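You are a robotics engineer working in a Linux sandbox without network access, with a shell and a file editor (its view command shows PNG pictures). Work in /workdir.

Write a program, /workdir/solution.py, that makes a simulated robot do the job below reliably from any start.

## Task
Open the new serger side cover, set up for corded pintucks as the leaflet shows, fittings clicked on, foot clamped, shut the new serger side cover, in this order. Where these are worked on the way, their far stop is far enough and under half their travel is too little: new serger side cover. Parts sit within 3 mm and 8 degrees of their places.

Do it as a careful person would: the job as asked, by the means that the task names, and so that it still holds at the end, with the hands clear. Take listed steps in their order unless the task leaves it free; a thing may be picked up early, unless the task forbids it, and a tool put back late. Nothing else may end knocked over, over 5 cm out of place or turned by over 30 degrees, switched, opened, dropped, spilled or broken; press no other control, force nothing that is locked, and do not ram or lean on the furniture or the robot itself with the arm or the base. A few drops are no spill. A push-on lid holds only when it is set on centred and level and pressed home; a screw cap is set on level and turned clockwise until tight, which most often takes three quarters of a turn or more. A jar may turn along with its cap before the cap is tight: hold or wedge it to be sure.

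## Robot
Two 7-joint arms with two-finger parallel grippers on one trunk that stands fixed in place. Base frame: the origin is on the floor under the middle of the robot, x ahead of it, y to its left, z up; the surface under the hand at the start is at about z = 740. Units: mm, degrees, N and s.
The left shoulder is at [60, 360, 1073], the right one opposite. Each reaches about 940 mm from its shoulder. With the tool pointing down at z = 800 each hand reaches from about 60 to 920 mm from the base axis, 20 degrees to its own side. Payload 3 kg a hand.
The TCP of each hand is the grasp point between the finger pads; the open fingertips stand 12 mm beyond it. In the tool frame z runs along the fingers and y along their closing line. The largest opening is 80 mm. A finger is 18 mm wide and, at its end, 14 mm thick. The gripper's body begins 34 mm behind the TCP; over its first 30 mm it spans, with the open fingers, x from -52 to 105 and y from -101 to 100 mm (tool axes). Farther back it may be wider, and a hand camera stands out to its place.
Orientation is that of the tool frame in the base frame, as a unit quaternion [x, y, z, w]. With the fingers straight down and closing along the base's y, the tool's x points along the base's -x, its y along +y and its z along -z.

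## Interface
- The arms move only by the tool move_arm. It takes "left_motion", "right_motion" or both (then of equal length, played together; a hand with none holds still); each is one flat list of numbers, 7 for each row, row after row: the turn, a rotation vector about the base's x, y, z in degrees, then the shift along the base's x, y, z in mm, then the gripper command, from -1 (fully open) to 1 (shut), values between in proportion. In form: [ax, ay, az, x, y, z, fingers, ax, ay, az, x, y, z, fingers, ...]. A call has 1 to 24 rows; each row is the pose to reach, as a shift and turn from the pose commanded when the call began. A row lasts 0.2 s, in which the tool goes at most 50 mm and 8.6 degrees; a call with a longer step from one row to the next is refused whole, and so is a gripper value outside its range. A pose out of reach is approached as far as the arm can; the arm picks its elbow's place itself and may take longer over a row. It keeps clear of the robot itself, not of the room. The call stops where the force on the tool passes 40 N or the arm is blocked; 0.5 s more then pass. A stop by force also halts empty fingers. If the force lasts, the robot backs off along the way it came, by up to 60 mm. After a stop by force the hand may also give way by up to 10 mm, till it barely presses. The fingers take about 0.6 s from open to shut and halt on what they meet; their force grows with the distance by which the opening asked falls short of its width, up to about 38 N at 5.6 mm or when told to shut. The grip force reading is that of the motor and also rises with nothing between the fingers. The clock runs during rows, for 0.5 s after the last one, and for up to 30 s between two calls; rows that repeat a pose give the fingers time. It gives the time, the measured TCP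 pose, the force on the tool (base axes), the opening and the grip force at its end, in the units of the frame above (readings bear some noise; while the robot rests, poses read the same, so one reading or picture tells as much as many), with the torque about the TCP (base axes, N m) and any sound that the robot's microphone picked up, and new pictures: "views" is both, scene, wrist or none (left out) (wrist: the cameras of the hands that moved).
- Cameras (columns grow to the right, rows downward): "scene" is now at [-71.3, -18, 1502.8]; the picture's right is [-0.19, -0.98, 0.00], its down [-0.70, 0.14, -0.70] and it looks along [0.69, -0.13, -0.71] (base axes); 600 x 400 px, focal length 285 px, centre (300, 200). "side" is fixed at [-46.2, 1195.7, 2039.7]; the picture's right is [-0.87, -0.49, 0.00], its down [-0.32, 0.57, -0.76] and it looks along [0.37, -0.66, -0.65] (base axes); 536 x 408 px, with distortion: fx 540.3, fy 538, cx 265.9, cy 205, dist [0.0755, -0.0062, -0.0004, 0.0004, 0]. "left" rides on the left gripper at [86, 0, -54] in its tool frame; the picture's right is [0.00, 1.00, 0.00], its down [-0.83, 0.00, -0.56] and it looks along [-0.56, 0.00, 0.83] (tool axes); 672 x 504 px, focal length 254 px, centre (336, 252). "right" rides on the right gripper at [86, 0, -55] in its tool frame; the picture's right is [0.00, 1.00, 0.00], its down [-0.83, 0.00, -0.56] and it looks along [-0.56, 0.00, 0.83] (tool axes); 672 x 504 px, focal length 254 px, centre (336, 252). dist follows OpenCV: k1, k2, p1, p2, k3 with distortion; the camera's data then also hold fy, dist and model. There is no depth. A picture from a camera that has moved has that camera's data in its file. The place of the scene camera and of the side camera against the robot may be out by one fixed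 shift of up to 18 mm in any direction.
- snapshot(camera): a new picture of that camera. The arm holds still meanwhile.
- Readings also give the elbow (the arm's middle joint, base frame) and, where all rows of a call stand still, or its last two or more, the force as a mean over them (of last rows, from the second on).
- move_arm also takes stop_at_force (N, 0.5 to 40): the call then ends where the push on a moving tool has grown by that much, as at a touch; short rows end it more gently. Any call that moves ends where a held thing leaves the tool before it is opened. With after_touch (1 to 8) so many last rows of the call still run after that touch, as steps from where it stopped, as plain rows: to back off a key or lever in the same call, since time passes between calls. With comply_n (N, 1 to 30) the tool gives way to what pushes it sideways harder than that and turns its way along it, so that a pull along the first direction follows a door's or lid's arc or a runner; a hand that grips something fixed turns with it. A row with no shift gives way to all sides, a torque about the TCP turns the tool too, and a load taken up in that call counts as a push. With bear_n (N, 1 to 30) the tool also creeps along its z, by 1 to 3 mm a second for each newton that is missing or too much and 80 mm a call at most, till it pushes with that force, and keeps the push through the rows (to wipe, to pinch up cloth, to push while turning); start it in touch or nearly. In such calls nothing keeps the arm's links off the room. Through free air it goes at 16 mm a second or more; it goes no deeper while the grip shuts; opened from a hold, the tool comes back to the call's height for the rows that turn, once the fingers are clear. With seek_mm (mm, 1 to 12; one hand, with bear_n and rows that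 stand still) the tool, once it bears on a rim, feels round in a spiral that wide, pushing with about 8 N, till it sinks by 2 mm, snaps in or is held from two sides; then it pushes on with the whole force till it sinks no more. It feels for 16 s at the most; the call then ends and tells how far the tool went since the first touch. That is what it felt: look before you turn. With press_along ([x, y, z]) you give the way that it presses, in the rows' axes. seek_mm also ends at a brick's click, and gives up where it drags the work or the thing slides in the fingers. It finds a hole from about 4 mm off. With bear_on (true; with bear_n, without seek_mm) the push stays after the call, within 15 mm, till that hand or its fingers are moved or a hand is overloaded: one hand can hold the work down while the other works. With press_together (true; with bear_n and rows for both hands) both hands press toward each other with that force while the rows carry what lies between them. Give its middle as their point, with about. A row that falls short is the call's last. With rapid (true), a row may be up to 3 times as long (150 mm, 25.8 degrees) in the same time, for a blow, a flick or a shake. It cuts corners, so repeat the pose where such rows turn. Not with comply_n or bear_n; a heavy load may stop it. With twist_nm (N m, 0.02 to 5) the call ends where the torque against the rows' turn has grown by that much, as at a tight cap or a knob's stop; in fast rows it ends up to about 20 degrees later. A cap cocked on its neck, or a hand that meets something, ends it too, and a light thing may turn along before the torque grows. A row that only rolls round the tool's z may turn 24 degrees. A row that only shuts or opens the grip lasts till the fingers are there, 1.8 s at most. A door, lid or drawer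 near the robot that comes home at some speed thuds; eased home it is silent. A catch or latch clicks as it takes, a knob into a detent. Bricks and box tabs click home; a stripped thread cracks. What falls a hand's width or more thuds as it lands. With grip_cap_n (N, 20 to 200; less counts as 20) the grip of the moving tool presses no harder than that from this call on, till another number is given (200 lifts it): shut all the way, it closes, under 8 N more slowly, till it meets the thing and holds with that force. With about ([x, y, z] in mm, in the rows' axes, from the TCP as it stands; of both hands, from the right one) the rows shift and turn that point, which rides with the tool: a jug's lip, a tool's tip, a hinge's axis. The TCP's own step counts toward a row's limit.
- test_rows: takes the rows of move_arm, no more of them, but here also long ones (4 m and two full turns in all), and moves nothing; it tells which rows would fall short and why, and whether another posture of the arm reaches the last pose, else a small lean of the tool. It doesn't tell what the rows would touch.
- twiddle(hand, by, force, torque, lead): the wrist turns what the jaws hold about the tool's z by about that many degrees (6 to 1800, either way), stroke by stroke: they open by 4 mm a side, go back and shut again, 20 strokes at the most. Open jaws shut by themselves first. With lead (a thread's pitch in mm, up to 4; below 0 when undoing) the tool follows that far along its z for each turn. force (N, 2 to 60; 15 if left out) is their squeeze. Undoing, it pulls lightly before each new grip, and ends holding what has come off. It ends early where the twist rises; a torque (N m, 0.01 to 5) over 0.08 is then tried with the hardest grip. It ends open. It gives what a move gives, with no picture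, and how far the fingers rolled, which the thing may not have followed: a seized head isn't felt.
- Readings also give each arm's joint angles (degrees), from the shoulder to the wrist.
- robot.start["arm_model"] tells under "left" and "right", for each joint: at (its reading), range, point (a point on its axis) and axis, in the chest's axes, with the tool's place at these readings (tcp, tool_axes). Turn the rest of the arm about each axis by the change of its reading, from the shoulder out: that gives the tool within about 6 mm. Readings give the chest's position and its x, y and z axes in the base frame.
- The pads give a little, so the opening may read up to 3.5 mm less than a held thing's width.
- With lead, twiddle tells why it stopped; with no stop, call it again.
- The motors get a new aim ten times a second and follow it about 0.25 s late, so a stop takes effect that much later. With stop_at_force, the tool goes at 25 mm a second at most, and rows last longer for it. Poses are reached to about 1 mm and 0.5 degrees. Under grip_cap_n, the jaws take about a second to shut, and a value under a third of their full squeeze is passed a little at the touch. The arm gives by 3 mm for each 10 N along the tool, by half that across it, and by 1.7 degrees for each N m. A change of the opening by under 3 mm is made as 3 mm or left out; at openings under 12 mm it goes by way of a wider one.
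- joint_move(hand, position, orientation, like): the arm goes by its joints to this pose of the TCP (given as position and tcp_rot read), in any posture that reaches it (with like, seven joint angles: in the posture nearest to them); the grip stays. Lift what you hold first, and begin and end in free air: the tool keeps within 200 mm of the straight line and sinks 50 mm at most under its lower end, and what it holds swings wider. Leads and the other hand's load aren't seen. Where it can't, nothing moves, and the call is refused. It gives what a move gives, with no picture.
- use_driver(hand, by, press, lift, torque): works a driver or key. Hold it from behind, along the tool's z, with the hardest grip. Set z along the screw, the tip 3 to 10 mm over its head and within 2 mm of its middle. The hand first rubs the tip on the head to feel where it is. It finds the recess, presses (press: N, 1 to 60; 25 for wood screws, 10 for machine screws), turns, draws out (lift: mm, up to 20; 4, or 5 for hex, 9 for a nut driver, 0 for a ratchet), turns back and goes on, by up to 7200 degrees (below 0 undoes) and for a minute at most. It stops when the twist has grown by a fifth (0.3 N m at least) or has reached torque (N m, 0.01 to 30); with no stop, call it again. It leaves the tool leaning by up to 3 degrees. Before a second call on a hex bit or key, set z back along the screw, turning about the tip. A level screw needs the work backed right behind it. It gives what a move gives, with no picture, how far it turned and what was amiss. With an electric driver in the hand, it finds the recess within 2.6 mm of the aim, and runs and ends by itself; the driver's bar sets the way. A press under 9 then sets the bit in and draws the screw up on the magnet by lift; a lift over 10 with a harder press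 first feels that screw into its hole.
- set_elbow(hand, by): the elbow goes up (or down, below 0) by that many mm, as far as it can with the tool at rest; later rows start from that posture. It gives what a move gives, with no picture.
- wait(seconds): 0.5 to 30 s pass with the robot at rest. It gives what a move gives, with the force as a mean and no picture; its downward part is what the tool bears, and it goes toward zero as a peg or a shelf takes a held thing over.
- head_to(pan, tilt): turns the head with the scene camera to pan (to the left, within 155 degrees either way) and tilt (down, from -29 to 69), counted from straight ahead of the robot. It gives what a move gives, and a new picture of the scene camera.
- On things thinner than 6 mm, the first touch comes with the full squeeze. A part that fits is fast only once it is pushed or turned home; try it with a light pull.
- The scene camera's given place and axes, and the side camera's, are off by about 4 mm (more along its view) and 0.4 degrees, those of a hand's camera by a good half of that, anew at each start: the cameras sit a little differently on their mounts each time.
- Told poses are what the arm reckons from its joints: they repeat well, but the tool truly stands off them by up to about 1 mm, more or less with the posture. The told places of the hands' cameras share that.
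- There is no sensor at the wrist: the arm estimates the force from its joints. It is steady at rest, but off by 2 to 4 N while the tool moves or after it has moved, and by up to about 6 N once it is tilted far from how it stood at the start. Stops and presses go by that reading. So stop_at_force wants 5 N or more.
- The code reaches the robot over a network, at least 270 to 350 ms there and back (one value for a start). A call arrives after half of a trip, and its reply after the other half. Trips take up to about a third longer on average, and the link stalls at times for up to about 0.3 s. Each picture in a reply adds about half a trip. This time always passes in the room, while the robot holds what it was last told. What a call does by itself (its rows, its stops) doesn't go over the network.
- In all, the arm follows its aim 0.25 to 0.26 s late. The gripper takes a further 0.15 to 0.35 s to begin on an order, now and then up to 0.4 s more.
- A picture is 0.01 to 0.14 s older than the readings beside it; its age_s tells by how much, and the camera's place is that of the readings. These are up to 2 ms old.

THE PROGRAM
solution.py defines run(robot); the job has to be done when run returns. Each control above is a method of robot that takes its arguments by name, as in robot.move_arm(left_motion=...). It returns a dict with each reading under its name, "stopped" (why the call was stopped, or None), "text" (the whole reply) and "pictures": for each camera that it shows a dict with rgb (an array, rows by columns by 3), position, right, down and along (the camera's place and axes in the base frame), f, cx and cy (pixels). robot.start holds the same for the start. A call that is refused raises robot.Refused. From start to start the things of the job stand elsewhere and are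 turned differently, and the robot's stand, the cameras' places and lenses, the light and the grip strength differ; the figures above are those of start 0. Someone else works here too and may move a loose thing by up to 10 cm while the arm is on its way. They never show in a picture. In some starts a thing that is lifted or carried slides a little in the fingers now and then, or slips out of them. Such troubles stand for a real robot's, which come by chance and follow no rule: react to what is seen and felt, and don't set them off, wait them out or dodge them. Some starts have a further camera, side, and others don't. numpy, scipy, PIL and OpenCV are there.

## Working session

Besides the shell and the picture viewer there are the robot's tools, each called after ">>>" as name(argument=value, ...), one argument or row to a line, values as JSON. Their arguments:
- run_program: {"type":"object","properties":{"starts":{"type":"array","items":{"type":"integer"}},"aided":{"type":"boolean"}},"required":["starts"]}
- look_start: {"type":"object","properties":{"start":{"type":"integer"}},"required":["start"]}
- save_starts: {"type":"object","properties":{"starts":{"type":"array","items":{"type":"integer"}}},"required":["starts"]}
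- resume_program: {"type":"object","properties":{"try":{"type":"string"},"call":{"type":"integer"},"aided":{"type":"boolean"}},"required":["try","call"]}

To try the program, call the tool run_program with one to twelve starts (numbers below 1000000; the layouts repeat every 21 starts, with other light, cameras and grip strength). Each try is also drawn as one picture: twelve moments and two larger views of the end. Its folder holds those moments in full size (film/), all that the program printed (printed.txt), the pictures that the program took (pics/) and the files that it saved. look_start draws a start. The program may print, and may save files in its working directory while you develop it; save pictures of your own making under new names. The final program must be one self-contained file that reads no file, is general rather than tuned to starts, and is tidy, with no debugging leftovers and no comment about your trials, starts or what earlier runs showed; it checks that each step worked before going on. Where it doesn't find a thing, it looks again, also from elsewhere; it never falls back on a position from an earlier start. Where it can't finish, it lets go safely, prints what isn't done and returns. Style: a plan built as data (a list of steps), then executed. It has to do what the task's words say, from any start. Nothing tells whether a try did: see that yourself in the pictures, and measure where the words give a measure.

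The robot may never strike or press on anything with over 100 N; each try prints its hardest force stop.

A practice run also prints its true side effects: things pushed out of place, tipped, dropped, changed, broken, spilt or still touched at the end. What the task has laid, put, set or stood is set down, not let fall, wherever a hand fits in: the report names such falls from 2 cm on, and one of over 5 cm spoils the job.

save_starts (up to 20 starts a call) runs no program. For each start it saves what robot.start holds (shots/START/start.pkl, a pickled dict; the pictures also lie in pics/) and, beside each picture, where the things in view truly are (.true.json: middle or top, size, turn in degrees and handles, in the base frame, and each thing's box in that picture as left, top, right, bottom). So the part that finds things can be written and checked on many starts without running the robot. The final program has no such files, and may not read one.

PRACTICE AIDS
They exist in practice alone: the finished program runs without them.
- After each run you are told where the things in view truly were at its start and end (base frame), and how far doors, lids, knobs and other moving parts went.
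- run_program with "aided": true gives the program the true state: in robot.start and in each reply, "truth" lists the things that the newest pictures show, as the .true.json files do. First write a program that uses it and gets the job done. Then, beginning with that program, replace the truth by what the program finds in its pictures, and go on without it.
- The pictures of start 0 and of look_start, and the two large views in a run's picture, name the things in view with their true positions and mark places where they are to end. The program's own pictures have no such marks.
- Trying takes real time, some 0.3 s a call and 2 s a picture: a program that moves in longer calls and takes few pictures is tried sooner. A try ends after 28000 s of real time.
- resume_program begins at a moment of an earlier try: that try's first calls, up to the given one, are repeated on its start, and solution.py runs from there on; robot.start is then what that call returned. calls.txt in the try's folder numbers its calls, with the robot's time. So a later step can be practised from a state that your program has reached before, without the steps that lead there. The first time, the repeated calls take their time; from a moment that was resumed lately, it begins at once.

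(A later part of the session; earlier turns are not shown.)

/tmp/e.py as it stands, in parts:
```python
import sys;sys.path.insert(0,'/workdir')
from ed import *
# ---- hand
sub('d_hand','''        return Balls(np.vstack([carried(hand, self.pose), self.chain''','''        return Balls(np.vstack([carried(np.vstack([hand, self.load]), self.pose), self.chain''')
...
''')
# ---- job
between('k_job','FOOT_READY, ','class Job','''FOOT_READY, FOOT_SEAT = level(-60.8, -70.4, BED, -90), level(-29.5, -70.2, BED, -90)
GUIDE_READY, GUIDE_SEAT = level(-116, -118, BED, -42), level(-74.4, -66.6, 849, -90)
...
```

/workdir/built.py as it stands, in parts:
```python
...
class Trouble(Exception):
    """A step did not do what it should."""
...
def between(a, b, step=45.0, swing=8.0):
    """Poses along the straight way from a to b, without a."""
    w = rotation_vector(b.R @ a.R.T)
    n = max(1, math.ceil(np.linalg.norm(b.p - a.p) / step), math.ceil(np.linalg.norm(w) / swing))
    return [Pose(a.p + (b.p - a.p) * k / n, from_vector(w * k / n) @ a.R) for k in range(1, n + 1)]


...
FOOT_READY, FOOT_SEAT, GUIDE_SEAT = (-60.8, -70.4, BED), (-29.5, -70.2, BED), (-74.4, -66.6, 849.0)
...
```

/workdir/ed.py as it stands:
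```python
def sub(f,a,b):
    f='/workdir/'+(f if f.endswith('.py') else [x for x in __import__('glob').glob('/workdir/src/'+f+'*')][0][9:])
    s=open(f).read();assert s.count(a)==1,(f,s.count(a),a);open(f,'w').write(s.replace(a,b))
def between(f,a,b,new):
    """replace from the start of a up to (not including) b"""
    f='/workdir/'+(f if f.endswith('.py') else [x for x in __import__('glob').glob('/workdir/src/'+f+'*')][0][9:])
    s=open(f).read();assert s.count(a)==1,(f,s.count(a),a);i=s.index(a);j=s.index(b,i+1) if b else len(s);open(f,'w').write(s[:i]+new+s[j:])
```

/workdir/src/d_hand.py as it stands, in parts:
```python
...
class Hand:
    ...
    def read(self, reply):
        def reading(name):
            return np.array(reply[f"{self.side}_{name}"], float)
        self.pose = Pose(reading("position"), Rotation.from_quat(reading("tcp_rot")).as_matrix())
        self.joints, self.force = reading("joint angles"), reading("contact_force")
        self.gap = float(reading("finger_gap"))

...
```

```bash
cd /workdir; cat src/h_bench.py src/i_stance.py src/j_work.py
```

```text
# ---------------------------------------------------------------- what stands where

REACH = (vec(150, -1100), vec(1150, 900))
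SURE = 0.62


def around(centre, radius, spacing):
    places = grid(centre[:2] - radius, centre[:2] + radius, spacing).reshape(-1, 3)
    return places[np.linalg.norm((places - centre)[:, :2], axis=1) <= radius]


def crossings(found):
    """The points in the room that matched pixels show."""
    points = [np.empty((0, 3))]
    for a, here, b, there in found:
        rays_a, rays_b = a.rays(here), b.rays(there)
        across = np.cross(rays_a, rays_b)
        good = (np.abs(passing(a, here, b, there)) < 0.6) & (np.linalg.norm(across, axis=1) > 0.15)
        depths = np.sum(np.cross(b.pose.p - a.pose.p, rays_b) * across, 1) / (np.sum(across ** 2, 1) + 1e-9)
        points.append((a.pose.p + rays_a * depths[:, None])[good & (depths > 0)])
    return np.vstack(points)


class Bench:
    """The serger, its parts and all else on the table, as last seen."""

    def __init__(self):
        kinds = {"guide": GUIDE, "foot": FOOT, "reel": REEL, "cap": CAP, "bar": BAR, "stand": STAND,
                 **{f"holder {k}": HOLDER for k in (1, 2, 3)},
                 **{f"{colour} cone": cone_kind(colour) for colour in ("orange", "yellow", "blue")}}
        self.parts = {name: Part(name, kind) for name, kind in kinds.items()}
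        self.serger, self.plate, self.cover, self.clutter, self.bare = None, None, 0.0, [], None

    def cover_frame(self, angle):
        return self.serger @ Pose(HINGE, turn(X, -angle))

    def things(self):
        """The solids of everything, by name."""
        things = {"table": [Block((*REACH[0], TABLE - 40), (*REACH[1], TABLE))], "clutter": self.clutter}
        if self.serger:
            things.update({name: [solid.moved(self.serger)] for name, solid in SERGER_BODY.items()})
            things.update({name: [solid.moved(self.cover_frame(self.cover))] for name, solid in COVER_BODY.items()})
        return {**things, **{name: part.solids() for name, part in self.parts.items() if part.pose}}

    def solids(self, *without):
        return [solid for name, solids in self.things().items() if name not in without for solid in solids]

    def named(self, *names):
        return [solid for name, solids in self.things().items() if name in names for solid in solids]

    def lacking(self, parts):
        other = copy.copy(self)
        other.parts = {name: part for name, part in self.parts.items() if part not in parts}
        return other

    def spot_of(self, part):
        if part.kind is BAR:
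            return Spot(part.pose, ("stand", "table"), 75)
        return Spot(part.pose, ("table",), 160) if part.pose.p[2] < BED - 5 else Spot(part.pose, ("bed",), 12)

    def seat(self, pin, height):
        """The spot on one of the pins, over whatever is on it already."""
        pose = self.serger @ level(*PINS[pin], height)
        below = [name for name, part in self.parts.items()
                 if not part.loose and np.linalg.norm((part.pose.p - pose.p)[:2]) < 10]
        return Spot(pose, (f"pin {pin}", "deck", *below), PIN_TOP + 10 - height)

    def free_places(self, low, high, wanted, avoid=()):
        """Places on bare table between two corners, the free ones near the wanted one first."""
        places = grid(low, high, 20).reshape(-1, 3) + TABLE * Z
        points = self.serger.at(places)
        bare = ndimage.map_coordinates(self.bare, (points[:, :2] - REACH[0]).T / 10, order=1)
        room = clearance([*self.solids("table"), *avoid], np.c_[points + 30 * Z, 0 * bare][:, None], 110.0)
        scores = np.minimum(3 * bare, room) - 0.1 * np.linalg.norm(places[:, :2] - wanted, axis=1)
        return points[np.argsort(-scores)][:12]

    def find_serger(self, views):
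        """From its red label, with its front turned any way toward the robot."""
        label, rough = Shape([LABEL]), Shape([LABEL], SERGER.edges)
        for place in likely(views, label, level(0, 0, 0), grid(*REACH, 5).reshape(-1, 3), 8):
            starts = [placed(turn(Z, yaw), place, label.middle) for yaw in range(-72, 73, 8)]
            _, pose = best_fit(views, rough, starts, (10, 10, 0, 0, 0, 5), reaches=(10, 6, 3))
            pose, shares = fit(views, SERGER, pose, (5, 5, 0, 0, 0, 2))
            if support(shares) > SURE:
                self.serger = pose
                return

    def find(self, part, views, places):
        """Looks for a part over the places, where no other one is known to be. True if it is there."""
        kind = part.kind
        if kind is BAR:
            stands = search(views, STAND.shape, STAND.attitudes(TABLE)[:6], places, STAND.leeway, [], 10)
            return any(self.fit_bar(views, stand, (0, 180)) for _, stand in stands)
        others = [other.pose.p for other in self.parts.values() if other.pose and other is not part]
        machine = self.named(*SERGER_BODY, *COVER_BODY)
        on_bed = clearance(self.named("bed"), np.c_[places + (BED - 20) * Z, 0 * places[:, 0]][:, None]) < 0
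        for height in kind.rests:
            spots = places[on_bed == (height == BED)]
            for score, pose in search(views, kind.shape, kind.attitudes(height), spots, kind.leeway, machine):
                if score > SURE and all(np.linalg.norm(pose.p - other) > 20 for other in others):
                    part.pose = pose
                    return True
        return False

    def fit_bar(self, views, stand, yaws):
        """The bar is in the wooden stand that it rises from, its arms along the stand's length."""
        starts = [stand @ level(0, 0, 10, yaw) for yaw in yaws]
        score, pose = best_fit(views, BAR.shape, starts, BAR.leeway, reaches=(6, 4, 3, 2, 2))
        if score > SURE:
            self.parts["bar"].pose, self.parts["stand"].pose = pose, stand
        return score > SURE

    def find_all(self, views):
        """Looks for whatever hasn't been found yet. Returns the names of what is still missing."""
        if self.serger is None:
            self.find_serger(views)
        if self.serger is None:
            return ["serger"]
        guide = self.parts["guide"]
        for part in self.parts.values():
            areas = [(self.serger.at((0, -200, 0)), radius, 5) for radius in (560, 800)]
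            if part.kind is FOOT:
                areas = [(guide.pose.p, radius, 2.5) for radius in (80, 180) if guide.pose]
            if part.pose is None and part.kind is not STAND:
                any(self.find(part, views, around(*area)) for area in areas)
        return [name for name, part in self.parts.items() if part.pose is None]

    def lies_open(self, part, view):
        """Whether a view should show the part, if it is still where it was."""
        points = part.pose.at(np.vstack([points for _, points in part.kind.shape.pieces]))
        return (view.shows(view.project(points)).mean() > 0.85 and np.linalg.norm(view.pose.p - part.pose.p) < 450 and
                in_sight(view, points.mean(0), self.solids(part.name, "table", "stand", "clutter"), 6))

    def measure(self, part, views, reaches=(12, 6, 3, 2, 2)):
        """Fits a part anew where it was last seen. False if it isn't there."""
        if part.kind is BAR:
            stand, shares = fit(views, STAND.shape, self.parts["stand"].pose, STAND.leeway, reaches=reaches)
            return support(shares) > 0.5 and self.fit_bar(views, stand, [part.pose.yaw - stand.yaw])
        pose, shares = fit(views, part.kind.shape, part.pose, part.kind.leeway, reaches=reaches)
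        if support(shares) > SURE:
            part.pose = pose
        return support(shares) > SURE

    def review(self, view):
        """Follows up the loose parts that a view no longer shows in their places. Returns their names."""
        moved = []
        for part in self.parts.values():
            if part.loose and part.pose and part.kind.is_round and self.lies_open(part, view):
                before, (colour, points) = part.pose, part.kind.shape.pieces[0]
                if view.tinted(colour, before.at(0.8 * points + 0.2 * points.mean(0))).mean() < 0.45:
                    if not (self.measure(part, [view]) or self.find(part, [view], around(before.p, 130, 4))):
                        part.pose = None
                    if part.pose and np.linalg.norm(part.pose.p - before.p) < 6:
                        part.pose = before
                    else:
                        moved.append(part.name)
        return moved

    def find_plate(self, view):
        """Notes the serger's frame as one close view of the needle plate shows it."""
        frame, shares = fit([view], PLATE, self.serger, (2, 2, 1, 0, 0, 0.5), reaches=(5, 3, 2, 1.5))
        self.plate = frame if support(shares) > SURE else self.serger

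    def map_clutter(self, views, found):
        """Maps what else stands on the table: by where no bare top is seen, and by matched pixels."""
        cells, known = grid(*REACH, 10), self.solids("table", "clutter")
        levels = TABLE + np.arange(0, 230, 12.0)
        points = cells[:, :, None] + levels[:, None] * Z
        bare, filled = np.zeros((2, *points.shape[:-1]))
        for view in views:
            free = np.uint8(view.clear)
            for solid in known:
                pixels = view.project(solid.corners())
                if pixels.min() > -5e3:
                    cv2.fillConvexPoly(free, cv2.convexHull(np.int32(pixels)), 0)
            rgb = view.raw / view.white
            plain = (rgb.min(-1) > 0.45) & (np.ptp(rgb, axis=-1) < 0.2 * rgb.max(-1))
            pixels = view.project(points)
            bare += view.shows(pixels, plain & (free > 0))
            filled += view.shows(pixels, ~plain & (free > 0))
        table = ndimage.binary_opening((bare[..., 0] >= 2) & (bare[..., 0] > 2 * filled[..., 0]), iterations=2)
        hidden = bare[..., 0] + filled[..., 0] < 2
        top = ndimage.binary_fill_holes(ndimage.binary_closing(table | hidden, iterations=4))
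        stacked = np.cumprod((filled >= 2) & (filled > 2.5 * bare), -1).sum(-1) * ndimage.binary_erosion(top)
        heights = ndimage.grey_dilation(np.where(stacked > 3, TABLE + 12.0 * stacked, 0), 3)
        spots = crossings(found)
        spots = spots[(spots[:, 2] > TABLE + 25) & (spots[:, 2] < MAST_TOP) &
                      ((spots[:, :2] > REACH[0]) & (spots[:, :2] < REACH[1])).all(1)]
        spots = spots[clearance(known, np.c_[spots, 0 * spots[:, 0]][:, None]) > 20]
        spots = spots[cKDTree(spots).query_ball_point(spots, 30, return_length=True) >= 6]
        printed = np.zeros_like(heights)
        np.maximum.at(printed, tuple(np.int32((spots[:, :2] - REACH[0]) / 10 + 0.5).T), spots[:, 2] + 25)
        disc = np.linalg.norm(grid((-3, -3), (3, 3), 1), axis=-1) < 3.3
        beside_known = clearance(known, np.dstack([cells + (TABLE + 20) * Z, 0 * heights])[..., None, :], 60.0) < 50
        heights = np.maximum(heights * ~beside_known, ndimage.grey_dilation(printed, footprint=disc))
        self.clutter, self.bare = [Relief(cells, heights)], ndimage.distance_transform_edt(table, 10)


# ---------------------------------------------------------------- choosing how to carry a round part

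ROOMY, GOOD = 12.0, 6.0
TILTS = (0, 10, -10, 20, -20, 30, -30, 40, -40, 50, -50, 60, -60)
LEVEL_TILTS = (-78, 78, -86, 70, -70)
BED_STOP = (-90, -138, BED)


class Spot:
    """A place where a part stands or is to stand, the things it rests on there, and the lift that frees it."""

    def __init__(self, pose, ground, rise, short=0.0):
        self.pose, self.ground, self.rise, self.short = pose, ground, rise, short

    def raised(self, by):
        """The same for a part that slides down the last bit by itself, where no hand fits in."""
        return Spot(self.pose.shifted(by * Z), self.ground, self.rise - by, by)


class Stance:
    """A hand at a spot: its pose, the shifts by which it comes and goes with the part, and the one without."""

    def __init__(self, score, hand, spot, pose, loaded, empty):
        self.score, self.hand, self.spot, self.pose, self.loaded, self.empty = score, hand, spot, pose, loaded, empty


class Chooser:
    """Finds the roomiest way to carry a part, as the bench stands now."""

    def __init__(self, bench, hands):
        self.bench, self.hands = bench, hands
        self.stance, self.ways_off = functools.cache(self.stance), functools.cache(self.ways_off)

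    def ways_off(self, kind, spot, name):
        """Rows of shifts that free a part, the plainest first: straight up, or first aside along the table."""
        if spot.ground != ("table",):
            return [[spot.rise * Z]]
        balls, solids = carried(kind.balls, spot.pose), self.bench.solids(name, *spot.ground)
        ways = []
        for aside in [0 * Z, *rings((20, 4), (45, 4), (80, 4), (130, 4), count=12)]:
            way = [aside, aside + spot.rise * Z][not aside.any():]
            room = clearance(solids, swept(balls, shifts_along(way)), ROOMY)
            if room.min() > min(room[0], GOOD) - 1:
                ways.append((min(room[-8:].min(), GOOD) - 0.03 * np.linalg.norm(aside), way))
        return [way for _, way in sorted(ways, key=lambda pair: -pair[0])]

    def stance(self, hand, kind, spot, tilt, name=None):
        """The roomiest stance with this tilt that the arm can take, or None. A name says that the part is there."""
        rolls = sorted(range(-170, 171, 5), key=abs)
        poses = [kind.grasp(spot.pose.p, hand.middle + roll, tilt) for roll in rolls]
        poses = [pose for pose in poses if hand.chain.spare(pose) > 2]
        if not poses:
            return None
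        solids, ground = self.bench.solids(name, *spot.ground), self.bench.named(*spot.ground)
        own = hand_balls(kind.opening)
        bodies = np.array([carried(own, pose) for pose in poses])
        bounds = np.min([clearance(solids, bodies, ROOMY), 4 * clearance(ground, bodies, ROOMY),
                         [hand.chain.spare(pose) for pose in poses]], axis=0)
        out, best, least = 55.0 if spot.rise > 100 else max(55.0, spot.rise), None, 2.0
        for k in np.argsort(-bounds.round(), kind="stable"):
            if bounds[k] < least + 0.5:
                break
            pose, back = poses[k], -poses[k].R[:, 2]

            def roomiest(ways):
                found = (0.0, None)
                for way in ways:
                    room = min(clearance(solids, swept(bodies[k], shifts_along(way)), ROOMY).min(), bounds[k],
                               hand.chain.spare(pose.shifted(way[-1])))
                    found = (room, way) if room > found[0] else found
                    if room > bounds[k] - 2:
                        break
                return found
            without, empty = roomiest([[out * Z]] * (abs(tilt) < 65) + [[out * back]] * (tilt != 0))
            if without <= least:
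                continue
            ways = self.ways_off(kind, spot, name)
            with_part, loaded = roomiest(ways[:4] + [way for way in ways[4:] if tilt and
                                                     abs(wrapped(heading(way[0]) - heading(back))) < 25])
            palm = clearance(self.bench.named(name), swept(bodies[k, :len(PALM)], np.outer((0, 0.5, 1), empty[0])))
            score = min(with_part, without, 2 * palm.min())
            if score > least:
                score = min(score, hand.arm_room(solids + ground, [pose.shifted(by) for by in (*empty, 0 * Z, *loaded)]))
            if score > least:
                best, least = Stance(score, hand, spot, pose, loaded, empty[0]), score
        return best

    def carry(self, part, source, target):
        """The best single carry, as (score, [(stance to take it, stance to leave it)])."""
        best = (0.0, [])
        for tilt in LEVEL_TILTS if part.kind is BAR else TILTS:
            cost = 0.0 if part.kind is BAR else 0.04 * abs(tilt)
            for hand in self.hands:
                if best[0] >= ROOMY - cost - 1:
                    return best
                leave = self.stance(hand, part.kind, target, tilt)
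                if leave and leave.score - cost > best[0]:
                    take = self.stance(hand, part.kind, source, tilt, part.name)
                    if take and min(take.score, leave.score) - cost > best[0]:
                        best = min(take.score, leave.score) - cost, [(take, leave)]
        return best

    def carries(self, parts, target):
        """The best way to bring one of the parts to the target, in one carry or by way of a stop: (score, part, legs)."""
        sources = {part: self.bench.spot_of(part) for part in parts}
        targets, stops = [target], [None]
        if parts[0].kind is not BAR:
            stops += [Spot(self.bench.serger @ level(*BED_STOP), ("bed",), 12), *self.table_spots(parts)[:1]]
        if parts[0].kind is HOLDER:
            targets += [target.raised(8), target.raised(17)]
        best = (0.0, parts[0], [])
        for goal, stop, (part, source) in itertools.product(targets, stops, sources.items()):
            if best[0] >= GOOD and part is parts[0]:
                break
            if stop is None:
                score, legs = self.carry(part, source, goal)
            elif np.linalg.norm(stop.pose.p - source.pose.p) > 60:
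                last = self.carry(part, stop, goal)
                first = self.carry(part, source, stop) if 0.85 * last[0] > best[0] else (0, [])
                score, legs = 0.85 * min(first[0], last[0]), first[1] + last[1]
            else:
                continue
            if score > best[0]:
                best = score, part, legs
        return best

    def table_spots(self, parts):
        """Free spots to the right of the serger, well away from the parts."""
        away = [Post(part.pose.p, 100, 130) for part in parts]
        return [Spot(Pose(place), ("table",), 160)
                for place in self.bench.free_places((-320, -700), (260, -200), (-80, -470), away)]

    def next_move(self, parts, target):
        """The part to carry next and its legs: one of the parts, or a neighbour that has to make room for it."""
        score, part, legs = self.carries(parts, target)
        neighbours = sorted((other for other in self.bench.parts.values()
                             if other.loose and other.kind.is_round and other not in parts),
                            key=lambda other: np.linalg.norm(other.pose.p - part.pose.p))[:4]
        for group in [[other] for other in neighbours] + [neighbours] if score < GOOD / 2 and neighbours else ():
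            if Chooser(self.bench.lacking(group), self.hands).carries(parts, target)[0] > score + 2:
                for other, spot in itertools.product(group, self.table_spots(parts)[:4]):
                    room, aside = self.carry(other, self.bench.spot_of(other), spot)
                    if room > GOOD / 2:
                        return other, aside
        if score <= 0:
            raise Trouble(f"no hand can bring the {part.name} to its place")
        return part, legs


# ---------------------------------------------------------------- the moves that the steps are made of

OUTLOOKS = {
    "left": [(430, 330, 1220, -10, 8), (380, 90, 1200, 15, 22), (620, 230, 1220, 20, -20), (620, 440, 1200, -60, 10),
             (680, 300, 1200, -105, -8)],
    "right": [(430, -450, 1220, 5, 8), (380, -190, 1200, -5, 22), (660, -380, 1220, -30, -20),
              (560, -750, 1200, -20, 10), (620, -620, 1200, 60, 10), (700, -500, 1200, 105, -8)]}


class Hold:
    """A part in a hand, and how it lies in the tool's frame."""

    def __init__(self, hand, part):
        self.hand, self.part, self.gap, self.source = hand, part, hand.gap, part.pose
        self.pose = hand.pose.inverse() @ part.pose
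        self.pose.p[1] -= hand.pose.local(part.pose.at(part.kind.low * Z))[1]
        part.pose = None
        self.settle(self.pose)

    def settle(self, pose):
        self.pose, self.hand.load = pose, carried(self.part.kind.balls, pose)

    def check(self):
        """Looks at the part in the fingers, and follows up any slide."""
        view, tool, shape = self.hand.look(), self.hand.pose, self.part.kind.shape
        if self.hand.gap < self.gap / 2:
            raise Trouble(f"the {self.part.name} has slipped out of the fingers")
        still, _ = best_fit([view], shape, [tool @ self.pose], (0.4, 0.4, 0.4, 0.2, 0.2, 0.2), reaches=(3, 2))
        starts = [tool @ Pose((0, 0, 0), turn(Y, lean)) @ self.pose for lean in (0, -6, 6)]
        score, pose = best_fit([view], shape, [start.shifted(-by * Z) for start in starts for by in (0, 4, 8)],
                               (2, 0.5, 2, 0.5, 3, 0.5), axes=tool.R, reaches=(6, 4, 2, 2))
        if score > max(still + 0.2, SURE):
            self.settle(tool.inverse() @ pose)

    def tool_for(self, base, R):
        """The tool's pose, turned about as given, that stands the part upright on a point."""
        lean = np.cross(R @ self.pose.R[:, 2], Z)
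        angle = math.degrees(math.asin(np.linalg.norm(lean)))
        return placed(turn(unit(lean), min(angle, 10)) @ R if angle > 1 else R, base, self.pose.p)


class Worker:
    """Both hands at the bench."""

    def __init__(self, robot):
        self.rig, self.bench, self.hold = Rig(robot), Bench(), None
        self.left, self.right, self.parts = self.rig.left, self.rig.right, self.bench.parts

    def on_serger(self, u, v, z, azimuth, tilt, tip=PAD_TIP):
        return self.bench.serger @ placed(pointing(azimuth, tilt), vec(u, v, z), tip)

    def other(self, hand):
        return self.right if hand is self.left else self.left

    def obstacles(self, hand, *without):
        return self.bench.solids(*without) + [self.other(hand).bulk()]

    def handiest(self, way):
        """The hand whose arm takes a way most easily."""
        return max((self.left, self.right), key=lambda hand: max(
            (merit for merit, *_ in hand.postures_for(self.bench.solids(), way)), default=-np.inf))

    def try_travel(self, hand, goal, then=()):
        """Goes to a pose from which the ones after it can be reached. False if there is no way."""
        solids = self.obstacles(hand)
        route = hand.plan(solids, goal, then)
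        if route:
            hand.take_route(solids, route)
        return route is not None

    def park(self, hand):
        if np.linalg.norm(hand.pose.p - hand.home.p) > 10 and not self.try_travel(hand, hand.home):
            raise Trouble(f"the {hand.side} hand finds no way back")

    def travel(self, hand, goal, then=()):
        self.park(self.other(hand))
        if not self.try_travel(hand, goal, then):
            raise Trouble(f"the {hand.side} hand finds no way")

    def open_to(self, hand, opening):
        """Sets the opening of the empty hand; at its home, if there is no room for that where it is."""
        if opening > hand.gap and clearance(self.obstacles(hand), carried(hand_balls(opening), hand.pose)) < 3:
            self.park(hand)
        if opening != hand.opening:
            hand.grip(opening)

    def look_round(self, *hands):
        """Views of the table from above."""
        views = []
        for hand in hands:
            self.open_to(hand, OPEN)
            self.park(self.other(hand))
            for *place, azimuth, tilt in OUTLOOKS[hand.side]:
                if self.try_travel(hand, Pose(place, pointing(azimuth, tilt))):
                    views.append(hand.look())
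        return views

    def review(self, view):
        moved = self.bench.review(view)
        if moved:
            raise Trouble(f"no longer in its place: {', '.join(moved)}")
        return view

    def approach(self, hand, part, pose, off, then=()):
        """Brings the empty hand to a shift off its pose at a part. Measures the part anew on the way.

        Returns by how much the part stands off its expected place.
        """
        entry, before, views = pose.shifted(off), part.pose, []
        self.park(self.other(hand))
        if any(self.try_travel(hand, far, [entry, pose]) for far in (entry.shifted(90 * Z), entry.shifted(1.5 * off))):
            views.append(self.review(hand.look()))
        self.travel(hand, entry, [pose, *then])
        views.append(self.review(hand.look()))
        if not self.bench.measure(part, views[-1:]) or not self.bench.measure(part, views, (3, 2, 2)):
            part.pose = None
            raise Trouble(f"the {part.name} isn't where it was")
        if np.linalg.norm(part.pose.p - before.p) > 6:
            raise Trouble(f"the {part.name} has moved")
        return part.pose.p - before.p

    @contextlib.contextmanager
    def reaching_in(self, hand, *way_out):
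        """However the work inside ends, the hand opens as before and comes out, unless it has taken a part."""
        opening = hand.opening
        try:
            yield
        finally:
            if self.hold is None:
                hand.grip(opening)
                hand.go(*(way_out or [hand.aim.backed(45)]), step=10)

    def close_on(self, hand, what, gap):
        hand.grip(0)
        if abs(hand.gap - gap) > 0.1 * gap + 2:
            raise Trouble(f"the fingers have missed the {what}")

    def take(self, hand, part, pose, gap=None):
        """Goes the last bit to a part and grips it."""
        with self.reaching_in(hand, hand.aim):
            if hand.touch(pose, 6, 9) > 3:
                raise Trouble(f"something is in the way to the {part.name}")
            self.close_on(hand, part.name, gap or part.kind.gap)
            self.hold = Hold(hand, part)

    def let_go(self, opening, *way_out):
        hand, part = self.hold.hand, self.hold.part
        part.pose, hand.load, self.hold = hand.pose @ self.hold.pose, NO_LOAD, None
        hand.grip(opening)
        hand.must_go(*way_out, step=10)

    def set_down(self, goal, height=20.0, slack=3.0):
        """Lowers the held part from over its place till it stands. Returns how high it has come to rest."""
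        hand = self.hold.hand
        hand.go_exactly(goal.shifted(height * Z), step=10)
        hand.touch(goal.shifted(-slack * Z), 4 if height > 20 else 2)
        return hand.pose.p[2] - goal.p[2]

    def feel_in(self, goal, height):
        """Feels round for the hole that the held part has missed, and lowers it to the goal."""
        hand = self.hold.hand
        hand.play([hand.aim] * 2, bear_n=10, seek_mm=5, press_along=[0, 0, -1])
        hand.aim = hand.pose
        goal = Pose((*hand.pose.p[:2], goal.p[2]), goal.R)
        if hand.pose.p[2] - goal.p[2] < height - 1.5:
            hand.touch(goal.shifted(-3 * Z))
        return hand.pose.p[2] - goal.p[2]

    def pick(self, part, take):
        hand = take.hand
        self.open_to(hand, part.kind.opening)
        pose = take.pose.shifted(part.pose.p - take.spot.pose.p)
        pose = pose.shifted(self.approach(hand, part, pose, take.empty, [pose.shifted(by) for by in take.loaded]))
        self.take(hand, part, pose)
        hand.must_go(*[pose.shifted(by) for by in take.loaded], step=12)

    def carry(self, part, take, leave, snaps=False):
        """Takes a round part by one stance and leaves it by another."""
        hand, spot = take.hand, leave.spot
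        self.pick(part, take)
        way_in = [leave.pose.shifted(by) for by in reversed(leave.loaded)]
        self.travel(hand, way_in[0], way_in[1:] + [leave.pose])
        self.hold.check()
        goal = self.hold.tool_for(spot.pose.p, leave.pose.R)
        for by in leave.loaded[:0:-1]:
            hand.must_go(goal.shifted(by), goal.shifted(leave.loaded[0]), step=12)
        on_pin = spot.ground[0] not in ("table", "bed")
        height = self.set_down(goal, spot.rise - 4 if on_pin else 10, 0 if spot.short else 3)
        if on_pin and height > 6:
            height = self.feel_in(goal, height)
        if height > 6:
            hand.go(goal.shifted(spot.rise * Z), step=10)
            raise Trouble(f"the {part.name} doesn't go down")
        snapped = snaps and hand.press()
        self.let_go(part.kind.opening, hand.pose.shifted(leave.empty))
        self.confirm(hand, part, Pose(spot.pose.p - spot.short * Z))
        return snapped

    def confirm(self, hand, part, place, tolerance=4.0):
        """Looks whether a part that has just been let go stands at a place; if need be, again from higher up."""
        for _ in range(2):
            part.pose = place
            if self.bench.measure(part, [hand.look()]) and np.linalg.norm(part.pose.p - place.p) < tolerance:
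                return
            part.pose = place
            self.try_travel(hand, hand.aim.shifted(50 * Z))
        part.pose = None
        raise Trouble(f"the {part.name} doesn't stand where it was put")

    def recover(self):
        """After a trouble: frees the hands, and finds again what has been lost sight of."""
        if self.hold:
            hand, part, source = self.hold.hand, self.hold.part, self.hold.source
            if hand.gap > self.hold.gap / 2 and part.kind is BAR:
                return
            if hand.gap > self.hold.gap / 2:
                goal = source @ self.hold.pose.inverse()
                self.travel(hand, goal.shifted(80 * Z), [goal])
                self.set_down(goal)
                self.let_go(part.kind.opening, goal.backed(55))
                part.pose = source
            hand.load, self.hold = NO_LOAD, None
        if self.bench.serger and any(part.pose is None for part in self.parts.values()):
            self.bench.find_all(self.look_round(self.left, self.right))
```

```bash
cd /workdir; cat devtail.py; cat lg.sh mk.sh
```

```text
# ---- dev logging
import pickle as _pickle, time as _time, traceback as _tb, builtins as _b
_LOG=open('log.txt','w');_VIEWS=[];_S={'n':0,'job':None}
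def _r(x,n=1): return np.round(np.asarray(x,float),n).tolist()
def _log(*a):
    j=_S['job'];_b.print(f"[{_S['n']} t{j.rig.reply.get('time',0):.0f}]" if j else '',*a,file=_LOG,flush=True)
def print(*a):
    _log('#####',*a)
    if not str(a[0]).startswith('done'): _b.print(f"[{_S['n']}]",*a)
def tilt_of(R): return math.degrees(math.atan2(-R[2, 0], -R[2, 2]))
Hand.azimuth=lambda self,R: self.middle + wrapped(heading(R[:, 1]) - 90.0 - self.middle)
def _loc(p):
    F=_S['job'].bench.serger
    return _r(F.local(p) if F else p)
def _pp(P):
    if P is None: return None
    F=_S['job'].bench.serger
    return f"{_loc(P.p)} yaw {wrapped(P.yaw-(F.yaw if F else 0)):.1f} lean {math.degrees(math.acos(min(1,abs(P.R[2,2])))):.1f}"
def _wrap(cls,name,post):
    f=getattr(cls,name)
    def g(self,*a,**k):
        t=_time.process_time();out=f(self,*a,**k);post(self,out,_time.process_time()-t,*a,**k);return out
    setattr(cls,name,g)
_call=Rig.call
def _c(self,control,**k):
    n=len(self.sounds);_S['n']+=1
    try: out=_call(self,control,**k)
    except Trouble as t:
        _S['n']-=1;h=self.left if k.get('hand')=='left' else self.right;_log('  REFUSED',str(t)[:70],_r(h.pose.p,0),_r(h.joints,0),_r(k.get('position',0),0),_r(k.get('like',0),0));raise
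    if self.halt or len(self.sounds)>n or control not in('move_arm','joint_move') or 'seek_mm' in k:
        h=self.left if 'left_motion' in k or k.get('hand')=='left' else self.right
        _log('  call',control,h.side,_loc(h.pose.p),'F',_r(h.force),'gap',h.gap,self.sounds[n:],(self.halt or '')[:90],[l for l in out['text'].splitlines() if l.split(':')[0].split('_')[0].split()[0] not in('left','right','time','chest','head','stopped','heard')][:3] if 'seek_mm' in k else '')
    return out
Rig.call=_c
def _look(h,v,t):
    _VIEWS.append(dict(n=_S['n'],side=h.side,tool=(h.pose.p,h.pose.R),gap=h.gap,truth=h.rig.reply.get('truth')));_log('  look',h.side,_loc(h.pose.p),f'az {h.azimuth(h.pose.R):.0f} tilt {tilt_of(h.pose.R):.0f} gap {h.gap}')
_wrap(Hand,'look',_look)
_wrap(Hand,'touch',lambda h,o,t,*a,**k:_log('  touch short',_r(o),_loc(h.pose.p)))
_wrap(Hand,'press',lambda h,o,t,*a,**k:_log('  press',o,_loc(h.pose.p)))
_wrap(Hand,'grip',lambda h,o,t,*a,**k:_log('  grip',a,h.gap))
_wrap(Hand,'plan',lambda h,o,t,s,g,*a,**k:(o is None or t>2) and _log('  plan',h.side,_loc(g.p),f'az {h.azimuth(g.R):.0f} tilt {tilt_of(g.R):.0f}',o and (len(o),sum(x[2] for x in o)),f'{t:.1f}s',_r(h.joints,0)))
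_wrap(Worker,'set_down',lambda w,o,t,*a,**k:_log('  set_down height',_r(o)))
_wrap(Worker,'feel_in',lambda w,o,t,*a,**k:_log('  feel_in height',_r(o)))
_wrap(Bench,'find',lambda b,o,t,p,*a,**k:_log('  find',p.name,o,_pp(p.pose),f'{t:.1f}s'))
_wrap(Bench,'find_serger',lambda b,o,t,*a,**k:_log('  serger',b.serger and (_r(b.serger.p),_r(b.serger.yaw,2))))
_meas=Bench.measure
def _m(b,p,views,*a,**k):
    before=p.pose;o=_meas(b,p,views,*a,**k)
    import sys
    if sys._getframe(1).f_code.co_name!='review' or not o: _log('  measure',sys._getframe(1).f_code.co_name,p.name,o,_pp(p.pose),'by',_r(p.pose.p-before.p),_r(fit(views,p.kind.shape,p.pose,(0,)*6,reaches=(2,))[1],2))
    return o
Bench.measure=_m
_chk=Hold.check
def _ck(h):
    s=h.pose;_VIEWS[-1]['next_hold']=(s.p,s.R);o=_chk(h);_VIEWS[-1]['hold']=(h.part.name,s.p,s.R)
    if h.pose is not s: _log('  SLID in hand',_r(h.pose.p-s.p),_r(rotation_vector(h.pose.R@s.R.T)))
    return o
Hold.check=_ck
_wrap(Job,'see_foot',lambda j,o,t,*a:_log('  foot',_pp(j.parts['foot'].pose)))
_wrap(Bench,'find_plate',lambda b,o,t,v:_log('  plate',_pp(b.plate)))
_wrap(Job,'see_bar',lambda j,o,t:_log('  bar error',_r(o)))
_wrap(Chooser,'next_move',lambda c,o,t,*a:_log('  move',o[0].name,[(a.hand.side,round(tilt_of(a.pose.R)),round(a.hand.azimuth(a.pose.R)),round(a.score),_r(a.loaded,0),round(a.hand.azimuth(b.pose.R)),round(b.score),b.spot.ground[0],b.spot.short) for a,b in o[1]],f'{t:.0f}s'))
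_play=Hand.play
def _p(h,poses,**k):
    q0=h.joints;q=h.chain.follow(poses,q0);q=q[0,-1] if len(q) else None
    o=_play(h,poses,**k)
    if o and (q is None or np.abs(q-h.joints).max()>4): _log('  JOINTS',h.side,len(poses),_r(q0,0),'->',_r(h.joints,0),'model',q is not None and _r(q,0))
    return o
Hand.play=_p
_wrap(Hand,'take_route',lambda h,o,t,s,r:np.abs(h.joints-r[-1].posture).max()>4 and _log('  ROUTE END',h.side,_r(h.joints,0),'planned',_r(r[-1].posture,0)))
_init=Job.__init__
def _i(self,robot): _init(self,robot);_S['job']=self
Job.__init__=_i
_run=run
def run(robot):
    try: _run(robot)
    except Exception: _b.print(_tb.format_exc()[-900:]);_log(_tb.format_exc())
    j=_S['job'];F=j.bench.serger
    _pickle.dump(dict(views=_VIEWS,corr={h.side:(h.correction.p,h.correction.R) for h in (j.left,j.right)},serger=F and (F.p,F.R)),open('views.pkl','wb'))
    _b.print('calls',_S['n'],'cpu',round(_time.process_time()))
#!/bin/bash
# lg.sh RUN START [from] [to] : dev log between call numbers
awk -v a=${3:-0} -v b=${4:-99999} '{n=substr($1,2)+0; if($1!~/^\[/||(n>=a&&n<=b))print}' /workdir/runs/$1_start$2/log.txt | uniq | cut -c1-${W:-200}
#!/bin/bash
cd /workdir; if [ "$1" = final ]; then cat src/*.py > solution.py; else cat src/*.py devtail.py > solution.py; fi; python -m py_compile solution.py && python -m pyflakes solution.py 2>/dev/null | head; wc -l solution.py
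```

```bash
cd /workdir; python - <<'E'
s=open('/tmp/e.py').read()
t="import sys;sys.path.insert(0,'/workdir')\nfrom ed import *\n"+s[s.index('# ---- job'):]
t=t.replace("between('k_job','FOOT_READY, ','class Job'","between('k_job','FOOT_READY, FOOT_SEAT, GUIDE_SEAT','class Job'")
open('/tmp/e2.py','w').write(t)
E
python /tmp/e2.py && ./mk.sh
```

```text
2072 solution.py
```

```bash
cd /workdir; python - <<'E'
from ed import *
sub('k_job','''        while self.hold is None:
            part, legs = Chooser''','''        while self.hold is None:
            if bar.pose is None:
                raise Trouble("the thread bar isn't to be seen")
            part, legs = Chooser''')
E
./mk.sh
```

```text
2074 solution.py
```

>>> run_program(
  starts=[0,1],
)

```text
start 0: the program ran to its end; ended at 835 s after 409 calls; force stops 0; side effects: tuck mast is still touched; picture: runs/035_start0/film.png
truly, at the start (base frame, mm): new serger side cover middle [479.0, 31.0, 809.0], turned to -0.0 degrees (shut 0.0, open 55.0); corded tuck foot middle [593.0, 250.0, 764.0], turned -81.0 degrees; cone holder middle [605.0, -250.0, 762.0], turned -110.0 degrees; serger cone middle [760.0, -444.0, 796.0], turned -95.0 degrees; cone holder middle [587.0, -406.0, 762.0], turned -95.0 degrees; serger cone middle [675.0, -543.0, 796.0], turned -88.0 degrees; cone holder middle [547.0, -521.0, 762.0], turned -95.0 degrees; serger cone middle [663.0, -399.0, 796.0], turned -106.0 degrees; cord reel middle [394.0, -301.0, 758.0], turned -106.0 degrees; pintuck guide middle [605.0, 200.0, 763.0], turned -81.0 degrees; reel cap middle [512.0, -310.0, 746.0], turned -103.0 degrees; thread bar middle [830.0, -279.0, 840.0], turned -177.0 degrees; new serger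 stitch length dial middle [622.0, -233.0, 962.0], turned to 90.0 degrees (shut 0.0, open 180.0); new serger hem selector middle [571.0, -182.0, 964.0], slid to -0.0 (shut 0.0, open 14.0); new serger presser foot lever middle [491.0, 98.0, 912.0], turned to 0.0 degrees (shut 0.0, open 50.0); new serger speed slider middle [526.0, -50.0, 959.0], slid to 0.0 (shut 0.0, open 20.0)
truly, at the end (base frame, mm): new serger side cover middle [461.0, 79.0, 806.0], turned to 55.0 degrees (shut 0.0, open 55.0); corded tuck foot middle [514.0, -7.0, 859.0], turned -71.0 degrees; cone holder middle [771.0, -194.0, 971.0], turned -97.0 degrees; serger cone middle [728.0, -53.0, 1009.0], turned -94.0 degrees; cone holder middle [726.0, -53.0, 971.0], turned -90.0 degrees; serger cone middle [750.0, -122.0, 1009.0], turned -73.0 degrees; cone holder middle [750.0, -121.0, 971.0], turned 125.0 degrees; serger cone middle [771.0, -194.0, 1009.0], turned -131.0 degrees; cord reel middle [685.0, -231.0, 967.0], turned 95.0 degrees; pintuck guide middle [470.0, -18.0, 856.0], turned -71.0 degrees; reel cap middle [685.0, -230.0, 991.0], turned -74.0 degrees; thread bar middle [406.0, -411.0, 1238.0], turned -89.0 degrees; new serger stitch length dial middle [622.0, -233.0, 962.0], turned to 90.0 degrees (shut 0.0, open 180.0); new serger hem selector middle [571.0, -182.0, 964.0], slid to -0.0 (shut 0.0, open 14.0)
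truly, parts that move: new serger side cover turns from 0 (shut) to 55 (open) degrees: -0 at the start, -0 to 55 on the way, 55 at the end; new serger stitch length dial turns from 0 (shut) to 180 (open) degrees: 90 at the start, 90 to 90 on the way, 90 at the end; new serger hem selector slides from 0 (shut) to 14 (open) mm: -0 at the start, -0 to -0 on the way, -0 at the end; new serger presser foot lever turns from 0 (shut) to 50 (open) degrees: 0 at the start, 0 to 50 on the way, 50 at the end; new serger speed slider slides from 0 (shut) to 20 (open) mm: 0 at the start, 0 to 0 on the way, 0 at the end; new serger threading door turns from 0 (shut) to 85 (open) degrees: -0 at the start, -0 to -0 on the way, -0 at the end; new serger needle bar slides from 0 (shut) to 14 (open) mm: -0 at the start, -0 to -0 on the way, -0 at the end; new serger presser bar slides from 0 (shut) to 7 (open) mm: 0 at the start, 0 to 6.6 on the way, 6.6 at the end
[393] trouble: stand the thread bar in the mast: the thread bar's stem isn't to be seen over the mast
[394] trouble: stand the thread bar in the mast: the thread bar's stem isn't to be seen over the mast
[395] trouble: stand the thread bar in the mast: the thread bar's stem isn't to be seen over the mast
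[396] trouble: stand the thread bar in the mast: the thread bar's stem isn't to be seen over the mast
[397] trouble: stand the thread bar in the mast: the thread bar's stem isn't to be seen over the mast
[399] not done: stand the thread bar in the mast; turn the bar's long arm to the left and click it home; shut the side cover; take the hands clear
calls 399 cpu 50

start 1: the program ran to its end; ended at 1061 s after 517 calls; force stops 0; side effects: none; picture: runs/035_start1/film.png
truly, at the start (base frame, mm): new serger side cover middle [479.0, 31.0, 809.0], turned to -0.0 degrees (shut 0.0, open 55.0); corded tuck foot middle [540.0, 351.0, 764.0], turned -122.0 degrees; cone holder middle [505.0, -313.0, 762.0], turned -121.0 degrees; serger cone middle [785.0, -312.0, 796.0], turned -88.0 degrees; cone holder middle [658.0, -373.0, 762.0], turned -93.0 degrees; serger cone middle [746.0, -524.0, 796.0], turned -126.0 degrees; cone holder middle [514.0, -512.0, 762.0], turned -77.0 degrees; serger cone middle [545.0, -224.0, 796.0], turned -102.0 degrees; cord reel middle [395.0, -276.0, 758.0], turned -111.0 degrees; pintuck guide middle [517.0, 305.0, 763.0], turned -122.0 degrees; reel cap middle [590.0, -345.0, 746.0], turned -56.0 degrees; thread bar middle [972.0, -294.0, 840.0], turned -154.0 degrees; new serger hem selector middle [571.0, -182.0, 964.0], slid to -0.0 (shut 0.0, open 14.0); new serger stitch length dial middle [622.0, -233.0, 962.0], turned to 90.0 degrees (shut 0.0, open 180.0); new serger presser foot lever middle [491.0, 98.0, 912.0], turned to 0.0 degrees (shut 0.0, open 50.0); new serger speed slider middle [526.0, -50.0, 959.0], slid to 0.0 (shut 0.0, open 20.0)
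truly, at the end (base frame, mm): new serger side cover middle [461.0, 79.0, 806.0], turned to 55.0 degrees (shut 0.0, open 55.0); corded tuck foot middle [514.0, -6.0, 859.0], turned -70.0 degrees; cone holder middle [725.0, -52.0, 971.0], turned -117.0 degrees; serger cone middle [725.0, -54.0, 1009.0], turned -139.0 degrees; cone holder middle [772.0, -194.0, 971.0], turned -123.0 degrees; serger cone middle [750.0, -120.0, 1009.0], turned -116.0 degrees; cone holder middle [750.0, -120.0, 971.0], turned 147.0 degrees; serger cone middle [770.0, -193.0, 1009.0], turned -77.0 degrees; cord reel middle [685.0, -230.0, 967.0], turned -171.0 degrees; pintuck guide middle [470.0, -18.0, 856.0], turned -71.0 degrees; reel cap middle [685.0, -230.0, 991.0], turned -25.0 degrees; thread bar middle [872.0, -447.0, 750.0], turned -142.0 degrees; new serger stitch length dial middle [622.0, -233.0, 962.0], turned to 90.0 degrees (shut 0.0, open 180.0); new serger hem selector middle [571.0, -182.0, 964.0], slid to -0.0 (shut 0.0, open 14.0)
truly, parts that move: new serger side cover turns from 0 (shut) to 55 (open) degrees: -0 at the start, -0 to 55 on the way, 55 at the end; new serger hem selector slides from 0 (shut) to 14 (open) mm: -0 at the start, -0 to -0 on the way, -0 at the end; new serger stitch length dial turns from 0 (shut) to 180 (open) degrees: 90 at the start, 90 to 90 on the way, 90 at the end; new serger presser foot lever turns from 0 (shut) to 50 (open) degrees: 0 at the start, 0 to 50 on the way, 50 at the end; new serger speed slider slides from 0 (shut) to 20 (open) mm: 0 at the start, 0 to 0 on the way, 0 at the end; new serger threading door turns from 0 (shut) to 85 (open) degrees: -0 at the start, -0 to -0 on the way, -0 at the end; new serger needle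 bar slides from 0 (shut) to 14 (open) mm: -0 at the start, -0 to -0 on the way, -0 at the end; new serger presser bar slides from 0 (shut) to 7 (open) mm: 0 at the start, 0 to 6.6 on the way, 6.6 at the end
[357] trouble: stand the thread bar in the mast: the right hand was stopped: stopped (right hand): the held thing left the tool; the commanded pose is now the measured one
[389] trouble: stand the thread bar in the mast: the thread bar isn't to be seen
[421] trouble: stand the thread bar in the mast: the thread bar isn't to be seen
[452] trouble: stand the thread bar in the mast: the thread bar isn't to be seen
[484] trouble: stand the thread bar in the mast: the thread bar isn't to be seen
[517] not done: stand the thread bar in the mast; turn the bar's long arm to the left and click it home; shut the side cover; take the hands clear
calls 517 cpu 82
```

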